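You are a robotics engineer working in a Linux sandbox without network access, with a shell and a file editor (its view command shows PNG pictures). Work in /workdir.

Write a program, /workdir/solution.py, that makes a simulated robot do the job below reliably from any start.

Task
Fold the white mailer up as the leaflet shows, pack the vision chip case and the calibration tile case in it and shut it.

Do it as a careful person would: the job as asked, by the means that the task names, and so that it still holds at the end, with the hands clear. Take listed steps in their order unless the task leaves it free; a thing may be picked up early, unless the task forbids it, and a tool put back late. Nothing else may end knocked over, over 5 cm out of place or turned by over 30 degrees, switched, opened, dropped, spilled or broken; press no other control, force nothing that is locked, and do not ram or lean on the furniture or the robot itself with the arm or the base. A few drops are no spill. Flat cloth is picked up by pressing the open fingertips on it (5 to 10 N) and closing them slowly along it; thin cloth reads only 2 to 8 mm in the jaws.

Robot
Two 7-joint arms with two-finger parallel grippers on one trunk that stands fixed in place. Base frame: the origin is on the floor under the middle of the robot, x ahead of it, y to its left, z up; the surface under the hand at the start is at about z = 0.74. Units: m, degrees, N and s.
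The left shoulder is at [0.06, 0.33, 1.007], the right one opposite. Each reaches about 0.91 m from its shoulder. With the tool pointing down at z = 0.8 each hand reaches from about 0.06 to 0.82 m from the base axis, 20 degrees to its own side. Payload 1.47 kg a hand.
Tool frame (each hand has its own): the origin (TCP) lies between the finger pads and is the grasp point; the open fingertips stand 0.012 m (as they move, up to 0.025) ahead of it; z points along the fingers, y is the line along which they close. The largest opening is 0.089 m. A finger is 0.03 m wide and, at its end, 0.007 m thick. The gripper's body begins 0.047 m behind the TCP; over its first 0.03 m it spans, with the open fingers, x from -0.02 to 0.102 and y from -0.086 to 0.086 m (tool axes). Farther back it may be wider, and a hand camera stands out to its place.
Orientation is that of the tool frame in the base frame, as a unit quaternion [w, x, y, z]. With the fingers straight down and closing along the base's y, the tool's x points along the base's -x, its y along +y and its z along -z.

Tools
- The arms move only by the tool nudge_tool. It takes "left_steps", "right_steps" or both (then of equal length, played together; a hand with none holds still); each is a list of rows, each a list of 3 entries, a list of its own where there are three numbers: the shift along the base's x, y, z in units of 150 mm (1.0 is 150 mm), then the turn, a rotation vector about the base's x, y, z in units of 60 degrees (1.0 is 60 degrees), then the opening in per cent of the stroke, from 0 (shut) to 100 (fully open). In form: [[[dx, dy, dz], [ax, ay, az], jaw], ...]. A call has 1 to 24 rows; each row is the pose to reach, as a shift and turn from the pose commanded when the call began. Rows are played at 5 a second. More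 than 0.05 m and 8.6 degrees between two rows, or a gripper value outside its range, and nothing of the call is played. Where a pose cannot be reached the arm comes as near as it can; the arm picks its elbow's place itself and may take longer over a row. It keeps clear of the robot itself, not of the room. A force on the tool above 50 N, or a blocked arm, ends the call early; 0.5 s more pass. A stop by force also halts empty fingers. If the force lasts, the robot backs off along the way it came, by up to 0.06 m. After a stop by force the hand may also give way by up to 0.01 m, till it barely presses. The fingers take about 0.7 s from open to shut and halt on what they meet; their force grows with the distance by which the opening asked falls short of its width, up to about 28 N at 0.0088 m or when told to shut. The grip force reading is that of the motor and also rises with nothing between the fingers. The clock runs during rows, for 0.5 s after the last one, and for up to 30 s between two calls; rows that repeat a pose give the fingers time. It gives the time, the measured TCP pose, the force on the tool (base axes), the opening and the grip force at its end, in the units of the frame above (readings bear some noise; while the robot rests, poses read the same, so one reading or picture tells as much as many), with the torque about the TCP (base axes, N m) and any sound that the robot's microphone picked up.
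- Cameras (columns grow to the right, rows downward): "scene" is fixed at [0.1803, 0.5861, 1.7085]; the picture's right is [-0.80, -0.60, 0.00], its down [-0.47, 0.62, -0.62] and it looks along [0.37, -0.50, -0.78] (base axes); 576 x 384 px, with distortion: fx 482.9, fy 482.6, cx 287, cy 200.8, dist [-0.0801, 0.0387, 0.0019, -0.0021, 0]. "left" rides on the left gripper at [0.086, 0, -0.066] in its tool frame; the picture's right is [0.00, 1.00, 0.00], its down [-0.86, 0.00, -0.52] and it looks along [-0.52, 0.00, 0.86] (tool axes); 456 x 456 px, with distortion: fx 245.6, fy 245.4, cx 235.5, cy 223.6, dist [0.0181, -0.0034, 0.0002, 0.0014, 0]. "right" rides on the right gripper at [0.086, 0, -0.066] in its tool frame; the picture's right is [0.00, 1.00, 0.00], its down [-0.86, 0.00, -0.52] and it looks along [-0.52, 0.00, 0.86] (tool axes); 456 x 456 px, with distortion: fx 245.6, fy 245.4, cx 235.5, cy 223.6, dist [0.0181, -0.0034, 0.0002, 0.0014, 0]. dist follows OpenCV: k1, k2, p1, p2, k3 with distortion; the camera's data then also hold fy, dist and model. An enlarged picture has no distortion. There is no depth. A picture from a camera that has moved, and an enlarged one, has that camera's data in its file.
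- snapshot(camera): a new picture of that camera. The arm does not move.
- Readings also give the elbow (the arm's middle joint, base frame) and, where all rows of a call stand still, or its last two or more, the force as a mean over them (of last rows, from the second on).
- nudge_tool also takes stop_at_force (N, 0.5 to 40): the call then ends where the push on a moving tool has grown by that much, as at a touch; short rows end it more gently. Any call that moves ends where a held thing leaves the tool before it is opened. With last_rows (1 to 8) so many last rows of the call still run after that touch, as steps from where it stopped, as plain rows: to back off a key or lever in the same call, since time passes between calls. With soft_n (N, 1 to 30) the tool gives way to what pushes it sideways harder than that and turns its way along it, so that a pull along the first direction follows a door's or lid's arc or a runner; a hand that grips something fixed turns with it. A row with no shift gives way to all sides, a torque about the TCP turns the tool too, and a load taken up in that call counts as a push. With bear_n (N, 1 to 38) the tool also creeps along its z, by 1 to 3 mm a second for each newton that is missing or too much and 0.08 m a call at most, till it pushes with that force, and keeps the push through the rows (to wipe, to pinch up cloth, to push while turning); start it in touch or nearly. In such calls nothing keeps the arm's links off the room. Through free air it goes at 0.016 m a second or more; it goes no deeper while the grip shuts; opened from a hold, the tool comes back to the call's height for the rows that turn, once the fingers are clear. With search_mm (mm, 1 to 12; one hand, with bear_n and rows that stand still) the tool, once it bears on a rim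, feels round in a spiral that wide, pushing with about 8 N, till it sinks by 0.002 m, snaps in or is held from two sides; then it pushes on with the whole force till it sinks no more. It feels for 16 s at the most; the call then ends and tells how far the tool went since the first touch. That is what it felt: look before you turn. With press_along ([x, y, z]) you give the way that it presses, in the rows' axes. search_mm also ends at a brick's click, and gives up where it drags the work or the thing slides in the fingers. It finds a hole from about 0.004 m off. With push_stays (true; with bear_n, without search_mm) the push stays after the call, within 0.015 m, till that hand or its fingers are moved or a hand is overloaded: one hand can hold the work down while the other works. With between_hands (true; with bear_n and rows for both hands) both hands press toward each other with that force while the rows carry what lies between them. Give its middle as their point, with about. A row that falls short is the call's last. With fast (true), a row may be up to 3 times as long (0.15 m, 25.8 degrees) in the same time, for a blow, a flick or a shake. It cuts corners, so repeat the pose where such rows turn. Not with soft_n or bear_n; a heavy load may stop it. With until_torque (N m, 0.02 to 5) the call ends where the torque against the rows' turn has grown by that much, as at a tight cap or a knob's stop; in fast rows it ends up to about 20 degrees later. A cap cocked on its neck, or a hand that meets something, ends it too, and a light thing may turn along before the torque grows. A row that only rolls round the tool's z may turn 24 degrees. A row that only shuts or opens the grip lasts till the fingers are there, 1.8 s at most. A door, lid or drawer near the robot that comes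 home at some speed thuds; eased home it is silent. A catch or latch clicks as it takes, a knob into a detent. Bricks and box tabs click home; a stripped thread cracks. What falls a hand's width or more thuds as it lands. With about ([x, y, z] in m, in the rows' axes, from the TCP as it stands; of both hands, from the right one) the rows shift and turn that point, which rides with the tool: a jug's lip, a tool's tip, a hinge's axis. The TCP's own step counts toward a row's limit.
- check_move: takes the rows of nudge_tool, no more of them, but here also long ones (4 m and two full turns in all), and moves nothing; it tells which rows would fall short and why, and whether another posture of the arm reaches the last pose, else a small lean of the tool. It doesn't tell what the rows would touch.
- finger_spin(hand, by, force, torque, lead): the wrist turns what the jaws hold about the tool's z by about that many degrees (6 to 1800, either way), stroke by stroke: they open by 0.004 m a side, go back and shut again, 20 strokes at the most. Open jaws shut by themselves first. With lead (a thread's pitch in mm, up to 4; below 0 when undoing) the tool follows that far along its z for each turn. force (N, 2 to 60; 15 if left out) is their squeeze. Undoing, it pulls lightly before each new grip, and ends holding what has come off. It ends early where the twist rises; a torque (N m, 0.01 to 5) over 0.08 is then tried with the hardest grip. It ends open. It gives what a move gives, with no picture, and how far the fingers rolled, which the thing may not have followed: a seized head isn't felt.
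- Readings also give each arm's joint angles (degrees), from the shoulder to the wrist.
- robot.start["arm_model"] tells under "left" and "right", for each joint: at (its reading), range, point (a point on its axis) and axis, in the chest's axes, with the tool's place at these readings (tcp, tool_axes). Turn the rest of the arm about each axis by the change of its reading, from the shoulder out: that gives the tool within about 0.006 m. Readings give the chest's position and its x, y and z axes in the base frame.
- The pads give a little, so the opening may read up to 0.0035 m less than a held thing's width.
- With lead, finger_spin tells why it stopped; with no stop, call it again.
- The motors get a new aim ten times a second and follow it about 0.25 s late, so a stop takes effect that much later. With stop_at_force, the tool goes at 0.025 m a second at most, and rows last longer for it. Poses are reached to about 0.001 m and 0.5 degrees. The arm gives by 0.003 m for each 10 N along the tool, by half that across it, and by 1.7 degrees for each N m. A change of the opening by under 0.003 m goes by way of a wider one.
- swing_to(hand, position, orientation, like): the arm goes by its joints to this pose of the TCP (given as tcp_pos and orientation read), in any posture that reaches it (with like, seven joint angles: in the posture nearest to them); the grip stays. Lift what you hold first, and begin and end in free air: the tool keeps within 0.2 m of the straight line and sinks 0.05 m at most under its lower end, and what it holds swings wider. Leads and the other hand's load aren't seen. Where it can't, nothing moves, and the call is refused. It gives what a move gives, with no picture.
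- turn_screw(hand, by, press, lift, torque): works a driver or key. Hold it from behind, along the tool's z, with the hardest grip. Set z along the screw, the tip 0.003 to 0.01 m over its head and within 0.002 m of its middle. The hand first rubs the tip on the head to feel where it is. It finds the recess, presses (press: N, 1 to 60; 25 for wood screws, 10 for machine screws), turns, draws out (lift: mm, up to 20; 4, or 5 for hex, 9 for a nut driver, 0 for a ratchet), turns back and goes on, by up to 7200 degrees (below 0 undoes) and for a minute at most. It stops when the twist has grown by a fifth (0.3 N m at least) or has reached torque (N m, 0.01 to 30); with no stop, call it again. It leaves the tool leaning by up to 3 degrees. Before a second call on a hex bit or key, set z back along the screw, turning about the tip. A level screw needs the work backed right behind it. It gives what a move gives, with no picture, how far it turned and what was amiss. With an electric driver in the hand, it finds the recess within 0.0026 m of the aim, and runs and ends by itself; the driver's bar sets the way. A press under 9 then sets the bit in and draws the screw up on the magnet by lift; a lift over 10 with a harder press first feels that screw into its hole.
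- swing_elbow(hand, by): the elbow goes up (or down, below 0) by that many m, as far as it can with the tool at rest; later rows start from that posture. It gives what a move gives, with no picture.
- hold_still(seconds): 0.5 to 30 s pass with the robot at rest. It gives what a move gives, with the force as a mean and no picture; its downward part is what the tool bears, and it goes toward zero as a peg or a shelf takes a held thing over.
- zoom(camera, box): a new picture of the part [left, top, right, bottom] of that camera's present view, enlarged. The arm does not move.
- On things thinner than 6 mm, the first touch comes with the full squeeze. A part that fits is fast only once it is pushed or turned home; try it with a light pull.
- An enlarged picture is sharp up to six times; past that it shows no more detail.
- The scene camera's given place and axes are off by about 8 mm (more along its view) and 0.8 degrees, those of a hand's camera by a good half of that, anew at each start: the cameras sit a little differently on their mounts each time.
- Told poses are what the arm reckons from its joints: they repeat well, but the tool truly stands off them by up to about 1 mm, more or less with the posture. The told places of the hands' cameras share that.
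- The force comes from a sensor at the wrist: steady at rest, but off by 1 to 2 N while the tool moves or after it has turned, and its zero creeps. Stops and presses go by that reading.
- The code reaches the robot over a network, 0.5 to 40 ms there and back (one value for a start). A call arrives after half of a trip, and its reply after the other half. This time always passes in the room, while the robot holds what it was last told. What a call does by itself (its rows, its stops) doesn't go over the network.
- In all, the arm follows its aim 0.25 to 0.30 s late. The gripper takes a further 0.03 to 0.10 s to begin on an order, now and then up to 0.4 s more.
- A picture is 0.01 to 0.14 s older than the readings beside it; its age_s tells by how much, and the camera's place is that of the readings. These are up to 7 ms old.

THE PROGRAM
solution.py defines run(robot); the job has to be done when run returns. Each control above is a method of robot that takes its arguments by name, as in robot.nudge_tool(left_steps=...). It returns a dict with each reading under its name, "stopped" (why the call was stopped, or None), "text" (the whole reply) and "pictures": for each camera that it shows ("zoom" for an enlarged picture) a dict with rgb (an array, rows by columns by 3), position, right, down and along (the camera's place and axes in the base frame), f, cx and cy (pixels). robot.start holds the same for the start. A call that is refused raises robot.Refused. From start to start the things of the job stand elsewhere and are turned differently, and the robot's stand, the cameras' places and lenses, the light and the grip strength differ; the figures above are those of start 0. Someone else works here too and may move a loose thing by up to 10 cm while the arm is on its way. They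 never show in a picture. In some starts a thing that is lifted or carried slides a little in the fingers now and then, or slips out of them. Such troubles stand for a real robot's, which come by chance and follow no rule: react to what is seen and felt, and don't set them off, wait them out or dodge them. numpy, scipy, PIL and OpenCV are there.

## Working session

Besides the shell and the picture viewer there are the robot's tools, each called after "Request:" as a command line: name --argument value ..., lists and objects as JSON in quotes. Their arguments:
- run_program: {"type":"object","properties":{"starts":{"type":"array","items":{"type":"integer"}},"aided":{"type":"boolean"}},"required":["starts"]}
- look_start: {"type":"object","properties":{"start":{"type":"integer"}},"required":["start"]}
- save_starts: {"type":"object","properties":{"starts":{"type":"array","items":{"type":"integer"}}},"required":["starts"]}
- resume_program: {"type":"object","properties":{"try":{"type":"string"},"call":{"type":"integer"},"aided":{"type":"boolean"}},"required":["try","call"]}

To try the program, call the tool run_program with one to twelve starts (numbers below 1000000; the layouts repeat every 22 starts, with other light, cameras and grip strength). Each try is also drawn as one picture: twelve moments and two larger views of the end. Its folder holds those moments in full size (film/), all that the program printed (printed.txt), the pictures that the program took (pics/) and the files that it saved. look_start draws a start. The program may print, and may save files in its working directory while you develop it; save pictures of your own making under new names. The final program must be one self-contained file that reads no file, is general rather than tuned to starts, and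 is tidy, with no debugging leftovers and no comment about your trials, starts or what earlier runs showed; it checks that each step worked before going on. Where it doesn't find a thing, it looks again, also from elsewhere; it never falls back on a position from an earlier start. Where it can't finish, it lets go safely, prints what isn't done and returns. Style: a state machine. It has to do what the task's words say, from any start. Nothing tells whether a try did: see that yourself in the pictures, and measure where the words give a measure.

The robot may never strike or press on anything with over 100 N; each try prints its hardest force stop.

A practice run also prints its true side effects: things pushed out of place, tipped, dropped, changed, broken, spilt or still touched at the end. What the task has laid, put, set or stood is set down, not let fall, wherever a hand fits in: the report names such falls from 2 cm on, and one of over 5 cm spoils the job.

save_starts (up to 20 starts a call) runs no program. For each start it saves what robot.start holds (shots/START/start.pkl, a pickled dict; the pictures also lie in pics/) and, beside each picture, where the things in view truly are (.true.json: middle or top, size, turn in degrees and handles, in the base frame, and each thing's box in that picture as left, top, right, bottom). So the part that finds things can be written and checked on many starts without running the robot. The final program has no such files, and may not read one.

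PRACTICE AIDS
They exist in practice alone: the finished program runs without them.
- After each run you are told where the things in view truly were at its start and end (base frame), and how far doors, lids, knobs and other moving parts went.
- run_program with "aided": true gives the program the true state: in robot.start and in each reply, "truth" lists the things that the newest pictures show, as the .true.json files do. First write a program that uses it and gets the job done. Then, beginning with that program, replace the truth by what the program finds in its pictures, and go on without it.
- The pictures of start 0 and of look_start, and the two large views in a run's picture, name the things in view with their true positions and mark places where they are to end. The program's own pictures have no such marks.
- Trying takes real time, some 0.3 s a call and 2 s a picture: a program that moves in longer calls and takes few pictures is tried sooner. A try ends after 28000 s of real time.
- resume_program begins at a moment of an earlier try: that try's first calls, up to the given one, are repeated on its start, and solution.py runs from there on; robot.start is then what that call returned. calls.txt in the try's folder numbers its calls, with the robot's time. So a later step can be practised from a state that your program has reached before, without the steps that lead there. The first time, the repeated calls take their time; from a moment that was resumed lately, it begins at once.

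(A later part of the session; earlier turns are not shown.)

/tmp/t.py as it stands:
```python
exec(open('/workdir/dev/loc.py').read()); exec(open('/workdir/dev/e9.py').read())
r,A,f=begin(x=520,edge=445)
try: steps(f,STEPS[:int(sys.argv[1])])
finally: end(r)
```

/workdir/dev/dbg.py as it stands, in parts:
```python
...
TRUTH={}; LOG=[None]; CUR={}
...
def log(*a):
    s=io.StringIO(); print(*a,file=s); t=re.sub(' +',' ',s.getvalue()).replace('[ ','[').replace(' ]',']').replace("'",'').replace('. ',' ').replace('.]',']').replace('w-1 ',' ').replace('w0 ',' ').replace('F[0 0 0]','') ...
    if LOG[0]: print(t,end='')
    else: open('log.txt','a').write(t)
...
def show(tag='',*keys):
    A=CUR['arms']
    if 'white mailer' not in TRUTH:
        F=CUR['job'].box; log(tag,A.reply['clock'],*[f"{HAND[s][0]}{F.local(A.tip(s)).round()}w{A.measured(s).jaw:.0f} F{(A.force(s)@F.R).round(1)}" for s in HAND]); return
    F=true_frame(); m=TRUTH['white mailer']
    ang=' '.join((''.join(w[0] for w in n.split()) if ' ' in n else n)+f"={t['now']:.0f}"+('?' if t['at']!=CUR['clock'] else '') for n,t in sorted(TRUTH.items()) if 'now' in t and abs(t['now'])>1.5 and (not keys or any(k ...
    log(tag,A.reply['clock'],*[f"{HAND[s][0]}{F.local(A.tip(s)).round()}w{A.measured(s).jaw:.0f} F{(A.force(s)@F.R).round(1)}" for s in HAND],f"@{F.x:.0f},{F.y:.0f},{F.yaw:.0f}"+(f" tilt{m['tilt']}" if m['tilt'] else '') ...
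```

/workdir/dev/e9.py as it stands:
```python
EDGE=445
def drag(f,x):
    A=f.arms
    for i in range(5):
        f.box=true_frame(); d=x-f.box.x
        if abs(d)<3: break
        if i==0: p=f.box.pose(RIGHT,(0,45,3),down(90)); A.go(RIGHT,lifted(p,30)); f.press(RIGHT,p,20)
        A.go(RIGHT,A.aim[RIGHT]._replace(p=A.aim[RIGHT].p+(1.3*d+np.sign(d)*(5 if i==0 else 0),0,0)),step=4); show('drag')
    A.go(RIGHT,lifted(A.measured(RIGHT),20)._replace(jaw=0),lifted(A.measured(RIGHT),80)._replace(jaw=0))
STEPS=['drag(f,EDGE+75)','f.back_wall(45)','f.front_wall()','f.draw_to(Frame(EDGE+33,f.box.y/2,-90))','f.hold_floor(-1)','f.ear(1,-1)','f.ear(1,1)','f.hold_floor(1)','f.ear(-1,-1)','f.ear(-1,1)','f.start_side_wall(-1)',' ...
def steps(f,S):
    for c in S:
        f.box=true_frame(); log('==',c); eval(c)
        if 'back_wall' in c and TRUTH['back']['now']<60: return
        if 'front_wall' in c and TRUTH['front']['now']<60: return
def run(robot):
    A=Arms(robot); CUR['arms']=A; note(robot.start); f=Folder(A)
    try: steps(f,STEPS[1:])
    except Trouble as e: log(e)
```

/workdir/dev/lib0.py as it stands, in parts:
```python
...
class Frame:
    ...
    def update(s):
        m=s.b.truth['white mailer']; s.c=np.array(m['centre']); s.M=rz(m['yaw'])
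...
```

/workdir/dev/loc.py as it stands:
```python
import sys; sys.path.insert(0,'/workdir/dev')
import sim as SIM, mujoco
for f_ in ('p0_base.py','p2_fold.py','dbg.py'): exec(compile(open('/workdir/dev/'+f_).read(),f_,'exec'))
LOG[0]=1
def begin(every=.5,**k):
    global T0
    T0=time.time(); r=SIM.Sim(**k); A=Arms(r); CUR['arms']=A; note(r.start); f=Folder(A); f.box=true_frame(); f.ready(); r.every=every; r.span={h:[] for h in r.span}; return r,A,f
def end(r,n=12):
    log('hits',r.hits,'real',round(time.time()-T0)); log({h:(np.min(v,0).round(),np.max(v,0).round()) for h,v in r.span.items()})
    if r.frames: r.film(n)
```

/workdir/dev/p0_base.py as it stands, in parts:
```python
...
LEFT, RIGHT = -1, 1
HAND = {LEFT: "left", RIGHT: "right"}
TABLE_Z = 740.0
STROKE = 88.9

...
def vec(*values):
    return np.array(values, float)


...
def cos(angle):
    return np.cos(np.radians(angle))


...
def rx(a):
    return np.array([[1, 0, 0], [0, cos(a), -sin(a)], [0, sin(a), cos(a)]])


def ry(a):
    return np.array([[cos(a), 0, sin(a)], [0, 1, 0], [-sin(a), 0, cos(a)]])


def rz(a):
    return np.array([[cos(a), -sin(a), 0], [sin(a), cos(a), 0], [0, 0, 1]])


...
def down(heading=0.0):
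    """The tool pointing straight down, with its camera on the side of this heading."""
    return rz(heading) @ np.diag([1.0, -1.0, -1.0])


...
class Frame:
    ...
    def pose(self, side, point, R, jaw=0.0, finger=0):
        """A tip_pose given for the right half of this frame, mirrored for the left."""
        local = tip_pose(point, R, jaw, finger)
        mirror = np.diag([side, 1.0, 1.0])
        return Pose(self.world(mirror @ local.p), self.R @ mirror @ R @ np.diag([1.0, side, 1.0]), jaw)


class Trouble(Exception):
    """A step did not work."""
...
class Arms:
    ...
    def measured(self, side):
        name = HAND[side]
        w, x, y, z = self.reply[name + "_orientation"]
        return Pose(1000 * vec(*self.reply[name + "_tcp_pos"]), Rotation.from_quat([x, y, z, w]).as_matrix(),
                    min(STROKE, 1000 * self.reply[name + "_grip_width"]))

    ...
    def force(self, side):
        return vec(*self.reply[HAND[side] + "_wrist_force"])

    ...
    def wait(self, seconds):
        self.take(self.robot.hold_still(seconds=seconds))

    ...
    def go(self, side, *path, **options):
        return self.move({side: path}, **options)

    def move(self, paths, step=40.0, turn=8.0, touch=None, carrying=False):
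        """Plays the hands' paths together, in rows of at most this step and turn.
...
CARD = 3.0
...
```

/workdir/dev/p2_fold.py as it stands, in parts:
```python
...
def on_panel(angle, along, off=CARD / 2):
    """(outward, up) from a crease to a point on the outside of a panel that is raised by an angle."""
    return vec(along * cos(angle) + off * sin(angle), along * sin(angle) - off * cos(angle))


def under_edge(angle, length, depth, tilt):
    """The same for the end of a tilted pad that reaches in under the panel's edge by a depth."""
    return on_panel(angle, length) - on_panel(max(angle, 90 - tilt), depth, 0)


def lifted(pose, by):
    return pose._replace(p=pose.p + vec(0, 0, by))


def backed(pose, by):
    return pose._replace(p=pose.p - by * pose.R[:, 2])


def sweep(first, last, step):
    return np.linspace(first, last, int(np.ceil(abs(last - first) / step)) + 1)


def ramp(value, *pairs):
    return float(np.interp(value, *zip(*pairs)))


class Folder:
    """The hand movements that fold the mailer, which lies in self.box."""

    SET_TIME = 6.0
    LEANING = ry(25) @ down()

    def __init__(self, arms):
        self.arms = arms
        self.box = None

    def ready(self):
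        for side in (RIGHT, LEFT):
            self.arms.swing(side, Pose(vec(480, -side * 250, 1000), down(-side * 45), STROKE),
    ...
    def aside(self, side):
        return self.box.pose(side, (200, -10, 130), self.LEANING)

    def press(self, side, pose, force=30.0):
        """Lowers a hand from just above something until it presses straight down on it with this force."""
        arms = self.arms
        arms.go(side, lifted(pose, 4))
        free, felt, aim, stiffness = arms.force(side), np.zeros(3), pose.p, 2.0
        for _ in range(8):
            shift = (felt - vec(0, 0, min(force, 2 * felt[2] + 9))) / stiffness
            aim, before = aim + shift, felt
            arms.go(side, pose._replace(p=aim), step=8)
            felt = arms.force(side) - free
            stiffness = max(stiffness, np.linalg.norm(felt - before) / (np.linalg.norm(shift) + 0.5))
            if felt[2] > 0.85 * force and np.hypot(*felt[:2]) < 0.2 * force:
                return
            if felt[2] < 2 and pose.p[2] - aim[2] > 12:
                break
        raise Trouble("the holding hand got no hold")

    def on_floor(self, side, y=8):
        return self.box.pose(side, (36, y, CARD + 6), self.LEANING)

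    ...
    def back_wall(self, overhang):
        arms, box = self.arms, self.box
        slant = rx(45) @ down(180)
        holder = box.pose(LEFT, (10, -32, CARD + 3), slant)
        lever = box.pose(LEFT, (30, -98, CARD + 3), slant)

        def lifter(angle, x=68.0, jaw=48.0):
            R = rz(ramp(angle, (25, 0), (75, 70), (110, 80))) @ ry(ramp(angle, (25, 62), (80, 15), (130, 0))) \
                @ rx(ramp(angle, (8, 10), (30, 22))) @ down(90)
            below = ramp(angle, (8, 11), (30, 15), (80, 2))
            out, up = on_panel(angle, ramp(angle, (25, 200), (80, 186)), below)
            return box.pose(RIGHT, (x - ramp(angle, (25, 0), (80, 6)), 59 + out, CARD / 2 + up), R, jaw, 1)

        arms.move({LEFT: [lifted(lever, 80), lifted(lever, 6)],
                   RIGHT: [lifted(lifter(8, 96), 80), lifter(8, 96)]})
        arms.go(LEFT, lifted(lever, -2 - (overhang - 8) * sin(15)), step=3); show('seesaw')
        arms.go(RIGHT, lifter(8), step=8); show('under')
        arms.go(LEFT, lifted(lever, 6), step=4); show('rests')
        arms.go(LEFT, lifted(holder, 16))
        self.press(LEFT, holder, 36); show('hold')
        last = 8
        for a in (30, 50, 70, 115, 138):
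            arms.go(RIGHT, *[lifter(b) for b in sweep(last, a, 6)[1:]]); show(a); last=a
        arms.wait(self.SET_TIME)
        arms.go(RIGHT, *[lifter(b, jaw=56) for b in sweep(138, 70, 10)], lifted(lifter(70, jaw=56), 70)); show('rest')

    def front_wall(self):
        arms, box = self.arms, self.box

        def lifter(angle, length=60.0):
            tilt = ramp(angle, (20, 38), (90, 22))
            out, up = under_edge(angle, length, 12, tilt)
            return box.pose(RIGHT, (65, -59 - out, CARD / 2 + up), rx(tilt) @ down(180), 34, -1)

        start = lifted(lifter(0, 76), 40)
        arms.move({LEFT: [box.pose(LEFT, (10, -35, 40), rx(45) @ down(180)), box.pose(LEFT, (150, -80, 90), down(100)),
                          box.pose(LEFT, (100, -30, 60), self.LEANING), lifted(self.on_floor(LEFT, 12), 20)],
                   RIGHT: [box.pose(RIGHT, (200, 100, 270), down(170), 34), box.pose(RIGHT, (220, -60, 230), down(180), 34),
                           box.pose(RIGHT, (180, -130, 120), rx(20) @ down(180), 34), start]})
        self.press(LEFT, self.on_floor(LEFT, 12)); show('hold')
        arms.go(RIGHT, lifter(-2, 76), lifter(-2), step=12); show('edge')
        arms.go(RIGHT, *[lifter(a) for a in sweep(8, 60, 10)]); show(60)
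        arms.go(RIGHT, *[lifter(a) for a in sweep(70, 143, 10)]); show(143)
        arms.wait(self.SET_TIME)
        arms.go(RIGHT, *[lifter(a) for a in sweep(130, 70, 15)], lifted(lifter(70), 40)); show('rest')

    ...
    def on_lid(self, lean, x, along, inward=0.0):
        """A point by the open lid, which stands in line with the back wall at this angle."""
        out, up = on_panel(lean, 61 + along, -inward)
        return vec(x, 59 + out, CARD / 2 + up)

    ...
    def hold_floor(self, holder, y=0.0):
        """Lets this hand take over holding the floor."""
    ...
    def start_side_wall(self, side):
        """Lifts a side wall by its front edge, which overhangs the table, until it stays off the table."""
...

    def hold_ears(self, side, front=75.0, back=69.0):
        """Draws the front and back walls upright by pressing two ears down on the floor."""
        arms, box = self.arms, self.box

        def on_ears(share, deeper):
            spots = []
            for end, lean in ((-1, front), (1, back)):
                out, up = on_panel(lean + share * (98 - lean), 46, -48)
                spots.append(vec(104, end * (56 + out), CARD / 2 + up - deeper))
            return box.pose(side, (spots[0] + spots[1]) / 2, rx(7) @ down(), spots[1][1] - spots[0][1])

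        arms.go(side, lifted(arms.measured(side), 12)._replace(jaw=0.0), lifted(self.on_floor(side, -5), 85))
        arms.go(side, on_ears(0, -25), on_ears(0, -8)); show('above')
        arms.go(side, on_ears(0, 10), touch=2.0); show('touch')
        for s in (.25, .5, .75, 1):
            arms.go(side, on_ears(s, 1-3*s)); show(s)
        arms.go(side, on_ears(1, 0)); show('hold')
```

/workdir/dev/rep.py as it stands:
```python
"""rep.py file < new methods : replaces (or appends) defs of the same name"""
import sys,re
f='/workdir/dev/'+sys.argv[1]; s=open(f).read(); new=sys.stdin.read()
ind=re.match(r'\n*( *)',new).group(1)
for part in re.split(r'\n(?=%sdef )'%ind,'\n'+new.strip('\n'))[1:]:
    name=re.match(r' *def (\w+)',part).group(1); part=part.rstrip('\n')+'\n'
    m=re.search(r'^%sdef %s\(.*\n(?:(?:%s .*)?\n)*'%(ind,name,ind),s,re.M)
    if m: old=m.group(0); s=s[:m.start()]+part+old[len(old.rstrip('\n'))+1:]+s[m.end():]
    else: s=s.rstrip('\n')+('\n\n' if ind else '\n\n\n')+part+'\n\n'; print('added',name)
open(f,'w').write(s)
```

```bash
cd /workdir && python3 - <<'E'
s=open('dev/p2_fold.py').read()
a=s.index("    def hold_ears("); 
b=s.find("\n    def ",a+10)
s=s[:a]+(s[b+1:] if b>0 else '')
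a=s.index("        last = 8\n"); b=s.index("    def front_wall(")
s=s[:a]+'''        arms.go(RIGHT, *[lifter(a) for a in sweep(14, 126, 6)]); show(126)

        def presser(angle, along, jaw=0.0):
            out, up = on_panel(angle, along, 2.5)
            return box.pose(RIGHT, (ramp(along, (60, 30), (186, 62)), 59 + 14 + out, CARD / 2 + up), ry(10) @ down(90), jaw, 1)

        arms.go(RIGHT, presser(126, 186, 48), presser(126, 186)); show('turned')
        arms.go(RIGHT, presser(126, 110), presser(132, 48), step=20); show('slid')
        holding = arms.aim[LEFT]
        away = [lifted(holder, 14), box.pose(LEFT, (205, -32, 30), slant)]
        arms.go(LEFT, *away); show('away')
        arms.go(RIGHT, *[presser(a, 48) for a in sweep(138, 162, 1.1)]); show(162)
        arms.wait(self.SET_TIME); show('set')
        arms.go(RIGHT, *[presser(a, 48) for a in sweep(155, 132, 8)]); show(132)
        arms.go(LEFT, away[0], holder, holding); show('back')
        arms.go(RIGHT, presser(124, 110), presser(118, 205), step=20); show('up')
        arms.go(RIGHT, *[presser(a, 205) for a in sweep(112, 78, 7)], lifted(presser(78, 205), 60)); show('rest')

'''+s[b:]
s=s.replace('''        arms.go(RIGHT, *[lifter(a) for a in sweep(70, 143, 10)]); show(143)
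        arms.wait(self.SET_TIME)
        arms.go(RIGHT, *[lifter(a) for a in sweep(130, 70, 15)], lifted(lifter(70), 40)); show('rest')''','''        arms.go(RIGHT, *[lifter(a) for a in sweep(70, 140, 10)]); show(140)
        arms.go(RIGHT, *[lifter(a) for a in sweep(141, 162, 1)]); show(162)
        arms.wait(self.SET_TIME); show('set')
        arms.go(RIGHT, *[lifter(a) for a in sweep(150, 80, 15)], lifted(lifter(80), 40)); show('rest')''')
s=s.replace("box.pose(RIGHT, (200, 100, 270), down(170), 34)","box.pose(RIGHT, (200, 100, 270), down(140), 34)")
open('dev/p2_fold.py','w').write(s)
E
python3 /tmp/t.py 3 | cut -c1-200
```

```text
== drag(f,EDGE+75)
== f.back_wall(45)
seesaw 13.2 l[-30 -95 -4] F[-2.2 -2.6 6.2] r[85 261 40]w48 F[-0 -0.2 0.2] @518,-0,-90 tilt13 back=-4 front=-8 lid=-2
under 14.5 l[-30 -95 -4] F[-1.6 -2.2 5.6] r[57 261 40]w48 F[-0 -0.1 0.2] @518,-0,-90 tilt13 back=-4 front=-8 lid=-3
rests 16.0 l[-31 -98 12]  r[57 258 39]w48 F[0.1 0.1 -0.2] @520,-0,-90 tilt5 
 ! 20.8 [force over 50 N]
hits {} real 6
{left: (([-4., -9., 13., 121., -111., 35., 48]), ([34., 28., 28., 141., 2., 68., 59])), right: (([-11., -10., 0., 62., 0., 47., -28]), ([10., 71., 34., 109., 49., 81., 56]))}Traceback (most recent call last):
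  File "/tmp/t.py", line 3, in <module>
    try: steps(f,STEPS[:int(sys.argv[1])])
         ~~~~~^^^^^^^^^^^^^^^^^^^^^^^^^^^^
  File "<string>", line 13, in steps
  File "<string>", line 1, in <module>
  File "p2_fold.py", line 89, in back_wall
  File "p2_fold.py", line 55, in press
  File "p0_base.py", line 140, in go
  File "p0_base.py", line 166, in move
Trouble: a move was force over 50 N
```

```bash
cd /workdir && sed -i 's/(10, -32, CARD + 3), slant/(10, -20, CARD + 3), slant/; s/(205, -32, 30)/(205, -20, 30)/; s/self.press(LEFT, holder, 36)/self.press(LEFT, holder, 26)/; s/box.pose(LEFT, (10, -35, 40), rx(45)/box.pose(LEFT, (10, -28, 40), rx(45)/' dev/p2_fold.py; python3 /tmp/t.py 3 | cut -c1-200
```

```text
== drag(f,EDGE+75)
== f.back_wall(45)
seesaw 13.2 l[-30 -95 -4] F[-2.2 -2.6 6.2] r[85 261 40]w48 F[-0 -0.2 0.2] @518,-0,-90 tilt13 back=-4 front=-8 lid=-2
under 14.5 l[-30 -95 -4] F[-1.6 -2.2 5.6] r[57 261 40]w48 F[-0 -0.1 0.2] @518,-0,-90 tilt13 back=-4 front=-8 lid=-3
rests 16.0 l[-31 -98 12]  r[57 258 39]w48 F[0.1 0.1 -0.2] @520,-0,-90 tilt5 
hold 22.4 l[-10 -19 6] F[-2.4 -3.6 26.4] r[62 254 39]w48 F[0.8 0.6 -0.6] @523,-2,-89 back=5 lid=4
126 29.0 l[-10 -19 6] F[-1.4 -1.5 23.6] r[54 -78 154]w48 F[0.4 0.3 1] @524,-1,-88 back=124 lid=7
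turned 31.9 l[16 -51 6] F[-2 7 19.9] r[59 -6 166]w17 F[-0.7 -3.9 18.8] @544,-30,-150 back=121 lid=-14 tuck=-25
 ! 32.9 [force over 50 N]
hits {(left cam, right wing): (32.0, 8.7)} real 10
{left: (([-4., -9., 13., 121., -110., 34., 47]), ([34., 28., 28., 141., 2., 68., 59])), right: (([-15., -10., 0., 62., 0., 41., -75]), ([10., 71., 39., 135., 49., 81., 56]))}Traceback (most recent call last):
  File "/tmp/t.py", line 3, in <module>
    try: steps(f,STEPS[:int(sys.argv[1])])
         ~~~~~^^^^^^^^^^^^^^^^^^^^^^^^^^^^
  File "<string>", line 13, in steps
  File "<string>", line 1, in <module>
  File "p2_fold.py", line 97, in back_wall
  File "p0_base.py", line 140, in go
  File "p0_base.py", line 166, in move
Trouble: a move was force over 50 N
```

```bash
cd /workdir && python3 - <<'E'
s=open('dev/p2_fold.py').read()
a=s.index("        def presser("); b=s.index("        arms.go(RIGHT, presser(126, 110)")
s=s[:a]+'''        def presser(angle, along, jaw=0.0, turn=0.0):
            out, up = on_panel(angle, along, 2.5)
            return box.pose(RIGHT, (ramp(along, (60, 30), (186, 55)), 59 + 14 * cos(turn) + out, CARD / 2 + up),
                            rz(turn) @ ry(ramp(turn, (40, 22), (80, 0))) @ down(90), jaw, 1)

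        arms.go(RIGHT, *[presser(126, 205, 80, turn) for turn in sweep(80, 0, 20)]); show('turned')
        arms.go(RIGHT, *[presser(126, 205, jaw) for jaw in sweep(70, 0, 14)]); show('shut')
'''+s[b:]
open('dev/p2_fold.py','w').write(s)
E
python3 /tmp/t.py 3 2>&1| cut -c1-200 | tail -n +6
```

```text
hold 22.4 l[-10 -19 6] F[-2.4 -3.6 26.4] r[62 254 39]w48 F[0.8 0.6 -0.6] @523,-2,-89 back=5 lid=4
126 29.0 l[-10 -19 6] F[-1.4 -1.5 23.6] r[54 -78 154]w48 F[0.4 0.3 1] @524,-1,-88 back=124 lid=7
turned 32.5 l[-10 -19 6] F[-1.4 -1.8 23.8] r[15 -49 184]w80 F[0.4 0.2 0.8] @524,-2,-88 back=123 lid=6
shut 34.2 l[-10 -19 6] F[-1.1 -1.6 23.6] r[52 -51 170] F[-0.2 0.2 0.8] @524,-2,-88 back=123 lid=6
slid 36.5 l[-10 -19 6] F[-0.8 -1.3 23.2] r[29 41 43] F[0.4 0.6 4.1] @524,-2,-88 back=132
away 38.2 l[-207 -16 30]  r[29 43 42] F[0 0.9 3.5] @522,-1,-88 back=130
162 43.3 l[-207 2 30]  r[27 55 26] F[0.6 1.1 8.7] @499,-2,-90 back=133
set 49.3 l[-207 5 30]  r[27 57 25] F[-0.4 2.1 5.7] @496,-2,-90 back=132
132 50.6 l[-211 4 30]  r[12 102 39] F[0.1 0.2 0.1] @464,-3,-99 tilt4 back=88
back 52.5 l[-18 35 6] F[-5.3 -13.7 34.8] r[9 100 39] F[-0.1 0.4 0.2] @466,-5,-99 back=94
up 54.8 l[-18 35 6] F[-1.4 -5.1 27.1] r[44 40 184] F[-0.3 0.4 0.1] @467,-5,-100 back=100 lid=2
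rest 56.9 l[-18 35 6] F[-0.1 -2 22.9] r[21 177 262]  @467,-5,-100 back=80
== f.front_wall()
hold 70.5 l[-34 24 9] F[-1.9 -5 29] r[63 -108 41]w34  @461,-5,-99 back=75
edge 72.2 l[-34 24 9] F[-0.7 1.3 15.6] r[63 -96 -2]w35 F[1.7 -4.8 -0.3] @461,-5,-99 back=75
60 74.1 l[-35 24 9] F[-0.2 -1.2 25.1] r[63 -67 50]w35 F[-0.6 -3.1 -2] @462,-5,-99 back=76 front=61
140 76.2 l[-34 21 9] F[-0.4 -1.3 25.1] r[63 -10 40]w35 F[1.9 -5.6 6.3] @466,-6,-97 back=77 front=138 lfe=-3 rfe=-3
162 81.1 l[-33 13 9] F[-3.8 -3.9 28.3] r[62 -8 30]w34 F[3.2 -2 19.7] @476,-6,-94 back=80 front=150 lfe=-12 rfe=-12
set 87.1 l[-31 12 9] F[-4.1 -4.5 29.2] r[62 -9 30]w34 F[0.1 -1.1 17] @477,-3,-94 back=81 front=149 lfe=-12 rfe=-12
rest 89.1 l[-30 12 9] F[-4.2 -4.5 29.1] r[61 -71 95]w34  @478,-3,-93 back=80 front=92
hits {(left palm, left wing): (37.2, 1.1), (right box, lid): (49.7, 1.3), (right box, tuck): (53.1, 0.7)} real 22
{left: (([-4., -9., 8., 121., -143., 23., 37]), ([34., 29., 28., 146., 45., 68., 76])), right: (([-83., -37., 0., 62., -54., 6., -75]), ([19., 71., 123., 156., 49., 81., 56]))}
```

```bash
cd /workdir && python3 - <<'E'
s=open('dev/p2_fold.py').read()
a=s.index("        arms.go(RIGHT, *[lifter(a) for a in sweep(14, 126, 6)])"); b=s.index("    def front_wall(")
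s=s[:a]+'''        arms.go(RIGHT, *[lifter(a) for a in sweep(14, 137, 6)]); show(137)
        arms.wait(self.SET_TIME)
        arms.go(RIGHT, *[lifter(a, jaw=56) for a in sweep(137, 70, 10)], lifted(lifter(70, jaw=56), 70)); show('rest')

'''+s[b:]
s=s.replace("down(140), 34)","down(170), 34)").replace("LEANING = ry(25)","LEANING = ry(20)").replace("(36, y, CARD + 6), self.LEANING","(36, y, CARD + 5), self.LEANING")
open('dev/p2_fold.py','w').write(s)
E
python3 dev/rep.py p2_fold.py <<'E'
    def ear(self, side, end):
        """Folds in the front (end = -1) or back (+1) ear of one side."""
        arms, box = self.arms, self.box
        first, wall = (-35, 60) if end < 0 else (0, 62)

        def pusher(angle, gap=0.0):
            out, inward = on_panel(angle, ramp(angle, (0, 44), (90, 38)), ramp(angle, (0, 14), (90, 13)) + gap)
            R = rz(-end * ramp(angle, (-35, -30), (0, 0), (30, 0), (140, 35))) @ ry(40) @ down()
            return box.pose(side, (100 + out, end * (wall - inward), 23), R)

        arms.go(side, backed(pusher(first, 14), 70), pusher(first, 14))
        arms.go(side, *[pusher(a) for a in sweep(first, 155, 15)]); show('ear')
        arms.wait(3.0)
        arms.go(side, *[pusher(a) for a in sweep(135, 75, 20)], backed(pusher(70), 70)); show('rest')

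    def side_wall(self, side):
        arms, box = self.arms, self.box

        def lifter(angle, length=125.0):
            tilt = ramp(angle, (40, 42), (90, 15))
            out, up = under_edge(angle, length, 17, tilt)
            R = ry(tilt) @ rx(ramp(angle, (15, 5), (65, 27))) @ down(90)
            return box.pose(side, (103.2 + out, 0, CARD / 2 + up), R, ramp(angle, (30, 80), (70, 24)), 1)

        def roll(angle, along):
            """The point on the inner wall's outside when it is rolled over by this angle."""
            up, inward = on_panel(min(90, 0.55 * angle), 6.6, 0) + on_panel(angle, along)
            return vec(103.2 - inward, 0, 62.7 + up)

        def roller(angle, along, tilt, jaw, finger):
            return box.pose(side, roll(angle, along) + vec(0, 0, 6), ry(tilt) @ rx(27) @ down(90), jaw, finger)

        def behind_lid(x, y):
            return box.pose(-side, (x, y, 195), ry(55) @ down())

        arms.go(side, box.pose(side, (260, -90, 60), ry(30) @ rx(20) @ down(90), 80), lifted(lifter(12, 160), 5), lifter(12))
        arms.go(side, *[lifter(a) for a in sweep(20, 90, 8)]); show(90)
        arms.go(side, *[roller(a, 44, ramp(a, (45, 15), (85, 5)), ramp(a, (45, 24), (85, 22)), 1) for a in sweep(10, 85, 12)]); show('flat')
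        arms.go(side, roller(88, 44, 8, 3, 1), roller(88, 38, 0, 3, 1), roller(85, 33, 0, 3, -1)); show('over')
        arms.go(side, *[roller(82, 33, 0, jaw, -1) for jaw in sweep(10, 46, 8)]); show('open')
        arms.go(-side, lifted(arms.measured(-side), 12)._replace(jaw=0.0), lifted(self.on_floor(-side), 80),
                box.pose(-side, (170, -10, 170), ry(45) @ down()), behind_lid(170, 165), behind_lid(65, 165)); show('behind')
        arms.go(-side, behind_lid(65, 66), step=20); show('upright')
        for a in sweep(95, 180, 10):
            arms.go(side, roller(a, 33, 0, 104.7 - roll(a, 33)[0] + ramp(a, (105, 7), (150, 3), (180, 0)), -1)); show(a)
        arms.go(side, arms.aim[side]._replace(jaw=0)); show('squeeze')
        arms.go(side, arms.aim[side]._replace(jaw=24)); show('open')
        arms.go(-side, behind_lid(65, 110), behind_lid(170, 110), self.aside(-side))
        arms.go(side, backed(arms.aim[side], 70)); show('rest')
        arms.go(side, self.aside(side))
E
cat > /tmp/t3.py <<'E'
exec(open('/workdir/dev/loc.py').read()); exec(open('/workdir/dev/e9.py').read())
r,A,f=begin(x=480,y=25,edge=445,sets={'front':87,'back':(69,71),'front ear':84,'back ear':84,'left outer':27})
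try:
    steps(f,['f.hold_floor(1)','f.side_wall(-1)','f.hold_floor(-1)','f.start_side_wall(1)','f.side_wall(1)'])
except Trouble as e: log(e)
end(r)
E
python3 /tmp/t3.py 2>&1| cut -c1-200
```

```text
== f.hold_floor(1)
the holding hand got no hold
hits {} real 3
{left: (([-2., -4., 6., 136., 27., 49., 77]), ([-2., -4., 6., 136., 27., 49., 77])), right: (([23., 11., 2., 125., 26., 23., 86]), ([32., 25., 10., 126., 42., 36., 102]))}
```

```bash
cd /workdir && sed -i 's/^            felt = arms.force(side) - free$/            felt = arms.force(side) - free; log("  press",shift,felt,arms.tip(side))/' dev/p2_fold.py; python3 /tmp/t3.py 2>&1| cut -c1-200
```

```text
== f.hold_floor(1)
 press [0 0 -4.5] [-4 -2.9 10.8] [482.4 -9.3 748.1]
 press [-1.7 -1.2 -5.6] [-8.1 -5.8 22.9] [483.9 -8.3 748.2]
 press [-3.4 -2.4 -0.5] [2.8 3.3 11.4] [483.1 -8.9 748.2]
 press [0.7 0.9 -3.3] [-9.4 -7.2 27.8] [483.8 -8.6 748.2]
 press [-1.6 -1.2 0.7] [-0.4 0.4 17.6] [483.6 -8.7 748.3]
 press [-0.1 0.1 -1.1] [-4.7 -3.2 25.2] [483.6 -8.8 748.2]
 press [-0.8 -0.5 0.2] [-0.5 0.1 20.2] [483.5 -8.8 748.2]
 press [-0.1 0 -0.6] [-6 -4.7 29.8] [483.4 -8.9 748.2]
the holding hand got no hold
hits {} real 2
{left: (([-2., -4., 6., 136., 27., 49., 77]), ([-2., -4., 6., 136., 27., 49., 77])), right: (([23., 11., 2., 125., 26., 23., 86]), ([32., 25., 10., 126., 42., 36., 102]))}
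```

```bash
cd /workdir && python3 dev/rep.py p2_fold.py <<'E'
    def press(self, side, pose, force=24.0):
        """Lowers a hand from just above something until it presses straight down on it with this force."""
        arms = self.arms
        arms.go(side, lifted(pose, 4))
        free, felt, aim = arms.force(side), np.zeros(3), pose.p
        for _ in range(10):
            aim = aim + (felt - vec(0, 0, min(force, 2 * felt[2] + 9))) * GIVE * vec(0.5, 0.5, 1.0)
            arms.go(side, pose._replace(p=aim), step=8)
            felt = arms.force(side) - free
            if felt[2] > 0.8 * force and np.hypot(*felt[:2]) < 0.25 * force:
                return
            if felt[2] < 2 and pose.p[2] - aim[2] > 12:
                break
        if felt[2] < 0.6 * force:
            raise Trouble("the holding hand got no hold")
E
sed -i 's/^STROKE = 88.9$/STROKE = 88.9\nGIVE = 0.42  # how far an arm gives for each N/' dev/p0_base.py;  python3 /tmp/t3.py 2>&1| cut -c1-200
```

```text
== f.hold_floor(1)
hold 17.1 l[-199 -12 130]  r[37 -1 8] F[9.6 -12 36.2] @482,26,-90 back=70 front=87 lbe=84 lfe=84 lo=27 rbe=84 rfe=84
== f.side_wall(-1)
90 24.2 l[-93 2 113]w24 F[-1.1 -0.2 1.1] r[37 -1 8] F[8.3 -10.8 35.8] @482,27,-89 back=70 front=87 lbe=89 lfe=90 li=3 lo=88 lt=4 rbe=84 rfe=84
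flat 26.8 l[-41 1 80]w22 F[0.5 -1.8 3.1] r[37 -0 8] F[5.4 -7.5 31] @482,27,-89 back=70 front=87 lbe=100 lfe=90 li=23 lo=90 lt=61 rbe=84 rfe=84
over 27.9 l[-63 2 79]w3 F[1.4 -1.2 3.7] r[37 -1 8] F[4.6 -6.5 29.7] @482,27,-89 back=70 front=87 lbe=84 lfe=90 li=33 lo=76 lt=65 rbe=84 rfe=84
open 29.6 l[-86 2 81]w46 F[1.2 -1.7 3.5] r[37 -0 8] F[4 -5.6 28.6] @482,27,-89 back=70 front=87 lbe=84 lfe=90 li=32 lo=74 lt=66 rbe=84 rfe=84
behind 33.3 l[-86 2 81]w46 F[0.5 -0.3 2.8] r[71 163 195]  @482,28,-89 back=70 front=87 lbe=85 lfe=90 li=32 lo=74 lt=66 rbe=84 rfe=84
upright 34.8 l[-86 1 80]w46 F[0 -0.6 1.6] r[65 73 196] F[0.1 0.5 0.4] @478,28,-92 back=90 front=87 lbe=89 lfe=90 li=29 lo=74 lt=70 lid=2 rbe=84 rfe=84
95.0 35.5 l[-85 1 72]w47 F[0.2 -0.6 1.6] r[64 73 195] F[0.2 0.3 0.3] @478,28,-93 back=90 front=87 lbe=89 lfe=90 li=30 lo=74 lt=76 lid=2 rbe=84 rfe=84
104.44444444444444 36.2 l[-87 1 70]w47 F[-2.1 -1.8 10.9] r[62 73 195] F[0.1 0.3 0.2] @480,27,-94 back=90 front=87 lbe=88 lfe=87 li=23 lo=71 lt=87 lid=2 rbe=84 rfe=84
113.88888888888889 36.9 l[-88 3 70]w45 F[-0.9 2.7 11.6] r[57 75 195] F[0.2 0.4 0.1] @480,25,-96 back=89 front=87 lbe=88 lfe=87 li=22 lo=71 lt=88 lid=3 rbe=84 rfe=84
123.33333333333334 37.6 l[-90 5 69]w42 F[0.1 -3 35.1] r[48 84 195] F[-0 0.1 0] @474,23,-101 back=88 front=87 lbe=88 lfe=87 li=20 lo=71 lt=90 rbe=84 rfe=84
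132.77777777777777 38.3 l[-92 6 68]w38 F[-0.7 1.9 20.6] r[46 84 195] F[0.1 0.1 0] @475,23,-102 back=87 front=87 lbe=88 lfe=87 li=20 lo=71 lt=90 rbe=84 rfe=84
 ! 39.0 [force over 50 N]
a move was force over 50 N
hits {(left cam, tuck): (34.2, 2.6)} real 7
{left: (([-25., -5., -7., 136., -80., 1., -56]), ([6., 15., 51., 153., 68., 49., 96])), right: (([6., 11., 0., 92., 26., 23., 61]), ([34., 30., 10., 126., 66., 65., 102]))}
```

```bash
cd /workdir && python3 - <<'E'
s=open('dev/p2_fold.py').read()
a=s.index("        arms.go(side, roller(88, 44, 8, 3, 1)"); b=s.index("        arms.go(side, arms.aim[side]._replace(jaw=0)); show('squeeze')")
s=s[:a]+'''        arms.go(-side, lifted(arms.measured(-side), 12)._replace(jaw=0.0), lifted(self.on_floor(-side), 80),
                box.pose(-side, (170, -10, 170), ry(45) @ down()), behind_lid(170, 165), behind_lid(65, 165)); show('behind')
        arms.go(-side, behind_lid(65, 68), step=20); show('upright')
        arms.go(side, roller(90, 44, 5, 3, 1), roller(92, 40, 0, 3, 1), roller(95, 40, -15, 3, -1)); show('over')
        arms.go(side, *[roller(95, 38, -15, jaw, -1) for jaw in sweep(12, 76, 12)], roller(103, 36, -15, 76, -1)); show('open')
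        for a in sweep(105, 180, 10):
            arms.go(side, roller(a, 34, ramp(a, (110, -15), (145, 0)), 104.7 - roll(a, 34)[0] + ramp(a, (105, 8), (150, 3), (180, 0)), -1)); show(round(a))
'''+s[b:]
s=s.replace("(65, 27))","(65, 32))").replace("ry(tilt) @ rx(27)","ry(tilt) @ rx(32)").replace("roll(angle, along) + vec(0, 0, 6)","roll(angle, along) + vec(0, 0, 7)")
open('dev/p2_fold.py','w').write(s)
E
python3 /tmp/t3.py 2>&1| cut -c1-200
```

```text
== f.hold_floor(1)
hold 17.1 l[-199 -12 130]  r[37 -1 8] F[9.6 -12 36.2] @482,26,-90 back=70 front=87 lbe=84 lfe=84 lo=27 rbe=84 rfe=84
== f.side_wall(-1)
90 23.6 l[-93 2 113]w24 F[-1.2 -0.4 1.1] r[37 -1 8] F[7.2 -9.4 33.6] @482,27,-89 back=70 front=87 lbe=89 lfe=90 li=3 lo=88 lt=4 rbe=84 rfe=84
flat 25.7 l[-41 1 82]w22 F[0.2 -1.4 3] r[37 -1 8] F[5.5 -7.4 30.6] @482,27,-89 back=70 front=87 lbe=100 lfe=90 li=22 lo=90 lt=61 rbe=84 rfe=84
behind 29.4 l[-42 1 82]w22 F[-0.1 -0.1 2.7] r[70 163 195]  @482,27,-89 back=70 front=87 lbe=100 lfe=90 li=22 lo=90 lt=61 rbe=84 rfe=84
upright 30.9 l[-42 1 82]w22 F[-0 -0.3 1.9] r[67 67 195] F[0.1 0.3 0.3] @482,27,-89 back=91 front=87 lbe=90 lfe=90 li=21 lo=90 lt=63 lid=3 rbe=84 rfe=84
over 32.2 l[-59 1 73]w3 F[0.5 0.5 1.8] r[64 71 195] F[0.1 0.3 0.2] @480,25,-91 back=91 front=87 lbe=90 lfe=90 li=21 lo=70 lt=86 lid=2 rbe=84 rfe=84
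open 34.3 l[-103 -2 77]w76  r[54 83 195] F[-0 0.1 0.1] @473,22,-96 tilt2 back=86 front=87 lbe=90 lfe=90 li=9 lo=50 lt=46 lid=2 rbe=84 rfe=84
105 35.0 l[-98 2 73]w49 F[-0.9 0.6 2.5] r[41 95 195] F[-0 0.1 0.1] @464,18,-100 tilt1 back=84 front=87 lbe=90 lfe=90 li=14 lo=57 lt=67 rbe=84 rfe=84
114 35.7 l[-99 3 67]w46 F[-1.1 1.1 3.8] r[38 99 195] F[-0 0.2 0.1] @461,18,-102 back=83 front=87 lbe=90 lfe=90 li=17 lo=52 lt=83 rbe=84 rfe=84
124 36.4 l[-105 3 61]w44 F[-3.3 -1.2 9.2] r[32 102 195] F[0.1 0.2 0.1] @458,15,-103 back=83 front=87 lbe=82 lfe=90 li=18 lo=45 lt=96 rbe=84 rfe=84
133 37.1 l[-119 3 53]w39 F[-2.8 -0.2 5.4] r[22 101 196] F[0.8 0.2 0.9] @456,2,-102 back=84 front=87 lbe=82 lfe=90 li=19 lo=29 lt=102 rbe=84 rfe=84
142 37.8 l[-127 2 46]w34 F[-3 -0.4 4.1] r[24 90 196] F[1.5 0.3 2] @465,-5,-97 back=87 front=87 lbe=83 lfe=80 li=19 lo=18 lt=106 lid=2 rbe=84 rfe=84
152 38.5 l[-132 2 42]w29 F[-2.5 -0.2 4] r[24 81 197] F[1.6 0.2 2.3] @472,-11,-94 tilt1 back=90 front=87 lbe=83 lfe=67 li=18 lo=11 lt=107 lid=3 rbe=84 rfe=84
161 39.2 l[-138 3 39]w23 F[-2.1 -0.2 4.3] r[24 75 197] F[2.3 0.1 3.3] @477,-16,-91 tilt1 back=91 front=88 lbe=83 lfe=56 li=18 lo=5 lt=104 lid=4 rbe=84 rfe=84
171 39.9 l[-145 3 38]w18 F[-2.8 -2.3 7.5] r[23 71 198] F[3 0.1 4.2] @481,-19,-90 tilt2 back=92 front=90 lbe=83 lfe=48 li=15 lo=2 lt=102 lid=5 rbe=84 rfe=84
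180 40.6 l[-152 3 39]w12 F[-6.1 -6.6 13.4] r[20 72 200] F[5.5 -0.2 7.4] @482,-22,-90 tilt3 back=92 front=90 lbe=83 lfe=78 li=12 lo=3 lt=95 lid=5 rbe=84 rfe=84
squeeze 41.3 l[-165 3 39]w2 F[-13.1 -4.4 18.6] r[17 69 201] F[7 -0.5 9.4] @486,-28,-89 tilt4 back=92 front=90 lbe=83 lfe=78 li=7 lo=4 lt=83 lid=6 rbe=84 rfe=84
open 42.1 l[-149 3 36]w24 F[-1.1 0.3 1.5] r[22 63 197] F[2.3 0.7 2.9] @488,-22,-87 tilt3 back=90 front=88 lbe=84 lfe=80 li=10 lo=25 lt=67 lid=10 rbe=84 rfe=84 tuck=2
rest 45.5 l[-146 -27 95]w24 F[0.1 -0 0] r[155 -33 130]  @488,-16,-84 back=70 front=86 lbe=84 lfe=83 li=7 lo=43 lt=49 rbe=84 rfe=84
 ! 48.7 [left hand out of reach 0.010 [25 13 -1 115 175 -39 -111]]
== f.hold_floor(-1)
hold 53.6 l[-36 -0 8] F[-3.3 -4.1 23.3] r[199 -11 130]  @485,12,-90 back=70 front=86 lbe=84 lfe=83 li=8 lo=47 lt=55 rbe=84 rfe=84
== f.start_side_wall(1)
under 58.5 l[-36 -0 8] F[-4.3 -4.9 24.1] r[150 -54 -23]  @485,12,-90 back=71 front=86 lbe=84 lfe=83 li=8 lo=47 lt=55 rbe=84 rfe=84
up 60.4 l[-37 -1 8] F[-0.7 -0.4 12.9] r[136 -65 36]  @489,12,-88 back=70 front=86 lbe=84 lfe=84 li=8 lo=48 lt=55 rbe=84 rfe=84 ro=13
rest 61.9 l[-37 -2 8] F[-4.4 -4.1 25.5] r[150 -95 -6]  @488,12,-87 back=70 front=86 lbe=84 lfe=84 li=8 lo=48 lt=55 rbe=84 rfe=84 ro=14
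== f.side_wall(1)
 ! 66.2 [right hand out of reach 0.058 [-16 5 46 163 -151 38 175]]
90 68.8 l[-37 -2 8] F[-4.3 -4.7 23.8] r[93 3 113]w24 F[1.1 -0.2 1.1] @488,11,-88 back=70 front=86 lbe=84 lfe=84 li=8 lo=48 lt=55 rbe=89 rfe=90 ri=3 ro=88 rt=4
flat 70.9 l[-37 -2 8] F[-3.8 -4.3 22.7] r[42 1 82]w22 F[-0.4 -1.2 3.1] @488,11,-88 back=70 front=86 lbe=84 lfe=84 li=8 lo=48 lt=55 rbe=99 rfe=90 ri=23 ro=89 rt=62
 ! 75.2 [left hand out of reach 0.016 [-15 81 85 19 152 -89 -80]]
behind 75.2 l[-67 149 193] F[-0.1 0.2 0.1] r[42 1 82]w22 F[0.1 -0.3 2.6] @488,11,-88 back=70 front=86 lbe=84 lfe=84 li=8 lo=48 lt=55 rbe=98 rfe=90 ri=23 ro=88 rt=62
 ! 76.7 [left hand out of reach 0.100 [9 79 109 -3 124 -92 -81]]
upright 76.7 l[49 34 254]  r[42 1 81]w22 F[0.1 -0 1.9] @489,11,-89 back=78 front=86 lbe=87 lfe=84 li=8 lo=48 lt=55 rbe=90 rfe=90 ri=21 ro=88 rt=64
over 78.0 l[41 33 254]  r[47 0 74]w3 F[-1.5 0.1 3] @489,2,-88 back=76 front=86 lbe=87 lfe=84 li=8 lo=48 lt=55 rbe=87 rfe=90 ri=27 ro=82 rt=71
open 80.1 l[26 33 254]  r[72 -1 78]w76 F[0.2 -0 2.4] @489,-15,-85 back=72 front=86 lbe=87 lfe=84 li=8 lo=48 lt=55 rbe=84 rfe=90 ri=21 ro=48 rt=71
105 80.8 l[27 32 254]  r[61 -2 74]w48 F[0 0.2 2.3] @490,-14,-85 back=71 front=86 lbe=87 lfe=84 li=8 lo=48 lt=55 rbe=88 rfe=90 ri=22 ro=64 rt=78
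114 81.5 l[26 30 254]  r[56 -1 72]w46 F[-2.2 -2.9 12.4] @492,-15,-85 back=71 front=86 lbe=87 lfe=84 li=8 lo=48 lt=55 rbe=97 rfe=90 ri=27 ro=69 rt=76
124 82.2 l[12 27 254]  r[43 -2 68]w43 F[-3.6 0.9 12.8] @497,-28,-86 back=76 front=86 lbe=87 lfe=84 li=8 lo=49 lt=55 rbe=128 rfe=90 ri=31 ro=83 rt=71
133 82.9 l[1 21 254]  r[37 -2 64]w39 F[1.5 4.7 17.9] @503,-38,-88 back=84 front=86 lbe=87 lfe=84 li=8 lo=50 lt=55 rbe=150 rfe=100 ri=30 ro=91 rt=71
142 83.6 l[1 21 254]  r[38 1 63]w35 F[2 -7.9 19.2] @504,-39,-86 back=85 front=86 lbe=87 lfe=84 li=8 lo=49 lt=55 rbe=154 rfe=111 ri=32 ro=92 rt=70
152 84.3 l[2 21 254]  r[39 3 62]w29 F[3 11.5 30.1] @503,-39,-83 back=85 front=85 lbe=87 lfe=84 li=8 lo=50 lt=55 rbe=153 rfe=111 ri=38 ro=92 rt=66
161 85.0 l[2 22 254]  r[41 4 61]w22 F[-1 4.1 22.4] @502,-38,-82 back=84 front=84 lbe=87 lfe=84 li=8 lo=51 lt=55 rbe=152 rfe=113 ri=48 ro=92 rt=58
171 85.7 l[-1 20 254]  r[40 4 59]w16 F[0.5 2.9 23.5] @504,-42,-83 back=84 front=84 lbe=87 lfe=84 li=8 lo=50 lt=55 rbe=151 rfe=113 ri=53 ro=92 rt=54
180 86.4 l[-5 20 254]  r[40 4 57]w10 F[0.2 6.7 35.7] @505,-45,-85 back=83 front=83 lbe=87 lfe=84 li=8 lo=50 lt=55 rbe=150 rfe=113 ri=58 ro=93 rt=50
squeeze 87.1 l[-9 20 254]  r[39 4 55] F[5.9 5.9 34] @505,-49,-86 back=83 front=83 lbe=87 lfe=84 li=8 lo=50 lt=55 rbe=150 rfe=113 ri=62 ro=93 rt=47
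open 87.9 l[-33 22 254]  r[16 -9 37]w24 F[-0.3 0.2 1.2] @503,-71,-89 back=73 front=83 lbe=87 lfe=84 li=8 lo=50 lt=54 rbe=96 rfe=90 ri=31 ro=55 rt=43
 ! 90.4 [left hand out of reach 0.414 [17 74 116 -3 115 -95 -89]]
rest 91.4 l[21 -25 272]  r[18 -48 95]w24  @503,-71,-89 back=70 front=83 lbe=87 lfe=84 li=8 lo=50 lt=54 rbe=95 rfe=90 ri=31 ro=55 rt=43
hits {(right link1, tuck): (36.6, 18.7), (left palm, left inner): (41.5, 3.5), (left mount, left inner): (51.0, 0.3)} real 22
{left: (([-37., -4., -34., -3., 27., -95., -108]), ([80., 85., 119., 137., 175., 49., 77])), right: (([-63., -4., 0., 92., -152., -40., 61]), ([34., 48., 92., 161., 66., 71., 168]))}
```

```bash
cd /workdir && python3 - <<'E'
s=open('dev/p2_fold.py').read()
a=s.index("        arms.go(-side, lifted(arms.measured(-side), 12)"); b=s.index("        arms.go(side, arms.aim[side]._replace(jaw=0)); show('squeeze')")
s=s[:a]+'''        arms.go(side, roller(95, 44, 5, 3, 1), roller(95, 44, 0, 3, 1), roller(95, 47, -12, 3, -1)); show('over')
        arms.go(side, *[roller(95, 47, -12, jaw, -1) for jaw in sweep(12, 76, 12)], roller(103, 47, -12, 76, -1)); show('open')
        for a in sweep(105, 180, 10):
            along = ramp(a, (105, 44), (130, 34))
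            arms.go(side, roller(a, along, ramp(a, (110, -12), (145, 0)), 104.7 - roll(a, along)[0] + ramp(a, (105, 7), (150, 3), (180, 0)), -1)); show(round(a))
'''+s[b:]
a=s.index("        def behind_lid("); b=s.index("        arms.go(side, box.pose(side, (260, -90, 60)")
s=s[:a]+s[b:]
s=s.replace("        arms.go(-side, behind_lid(65, 110), behind_lid(170, 110), self.aside(-side))\n","")
s=s.replace("ramp(a, (45, 15), (85, 5)), ramp(a, (45, 24), (85, 22)), 1) for a in sweep(10, 85, 12)","ramp(a, (45, 15), (95, 5)), 24, 1) for a in sweep(10, 95, 12)")
s=s.replace('''        arms.go(side, backed(arms.aim[side], 70)); show('rest')
        arms.go(side, self.aside(side))
''','''        arms.go(side, backed(arms.aim[side], 70), box.pose(side, (190, -30, 130), ry(42) @ down(90)), self.aside(side)); show('rest')
''')
open('dev/p2_fold.py','w').write(s)
s=open('dev/dbg.py').read()
s=s.replace("    ang=' '.join(","    last=CUR.setdefault('last',{}); ch={n for n,t in TRUTH.items() if 'now' in t and abs(t['now']-last.get(n,0))>1.5}; last.update({n:TRUTH[n]['now'] for n in ch})\n    ang=' '.join(").replace("if 'now' in t and abs(t['now'])>1.5 and","if 'now' in t and (n in ch or tag=='all') and")
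open('dev/dbg.py','w').write(s)
E
python3 dev/rep.py p2_fold.py <<'E'
    def let_go(self):
        """Takes the holding hand off the mailer."""
        if self.way_out:
            side, path = self.way_out
            self.way_out = None
            self.arms.go(side, *path)

    def hold_floor(self, side, y=0.0):
        above = lifted(self.on_floor(side, -5), 95)
        self.let_go()
        self.arms.move({-side: [self.aside(-side)], side: [self.aside(side), above]})
        self.way_out = side, [lifted(self.on_floor(side, y), 12), above, self.aside(side)]
        self.press(side, self.on_floor(side, y)); show('hold')

    def hold_lid(self, side, lean):
        """Takes the open lid by its root and holds it, and with it the back wall, upright."""
        arms, box = self.arms, self.box

        def pinch(angle, jaw=0.0):
            return box.pose(side, self.on_lid(angle, 73, 18), rx(angle - 90) @ ry(88) @ down(), jaw)

        self.let_go()
        arms.go(side, backed(pinch(lean, 50), 90), pinch(lean, 50), pinch(lean)); show('pinch')
        self.way_out = side, [pinch(90), pinch(84, 50), backed(pinch(84, 50), 90), self.aside(side)]
        arms.go(side, *[pinch(a) for a in sweep(lean, 90, 5)], lifted(pinch(90), -4)); show('hold')
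E
sed -i 's/^        self.box = None$/        self.box = None\n        self.way_out = None/' dev/p2_fold.py
cat > /tmp/t3.py <<'E'
exec(open('/workdir/dev/loc.py').read()); exec(open('/workdir/dev/e9.py').read())
r,A,f=begin(x=480,y=25,edge=445,sets={'front':87,'back':(69,71),'front ear':84,'back ear':84,'left outer':27})
try:
    A.move({s:[f.aside(s)] for s in HAND})
    steps(f,['f.hold_lid(1,72)','f.side_wall(-1)','f.hold_floor(-1)','f.start_side_wall(1)','f.hold_lid(-1,84)','f.side_wall(1)'][:int(sys.argv[1])])
except Trouble as e: log(e)
end(r)
E
python3 /tmp/t3.py 2 2>&1| cut -c1-200
```

```text
added let_go
added hold_lid
== f.hold_lid(1,72)
 ! 10.0 [force over 50 N]
a move was force over 50 N
hits {(right cam, table): (9.5, 112.1)} real 1
{left: (([-3., -4., 8., 136., 27., 50., 76]), ([-3., -4., 8., 136., 27., 50., 76])), right: (([-14., -3., 0., 108., 27., 47., 46]), ([12., 44., 7., 136., 75., 85., 83]))}
```

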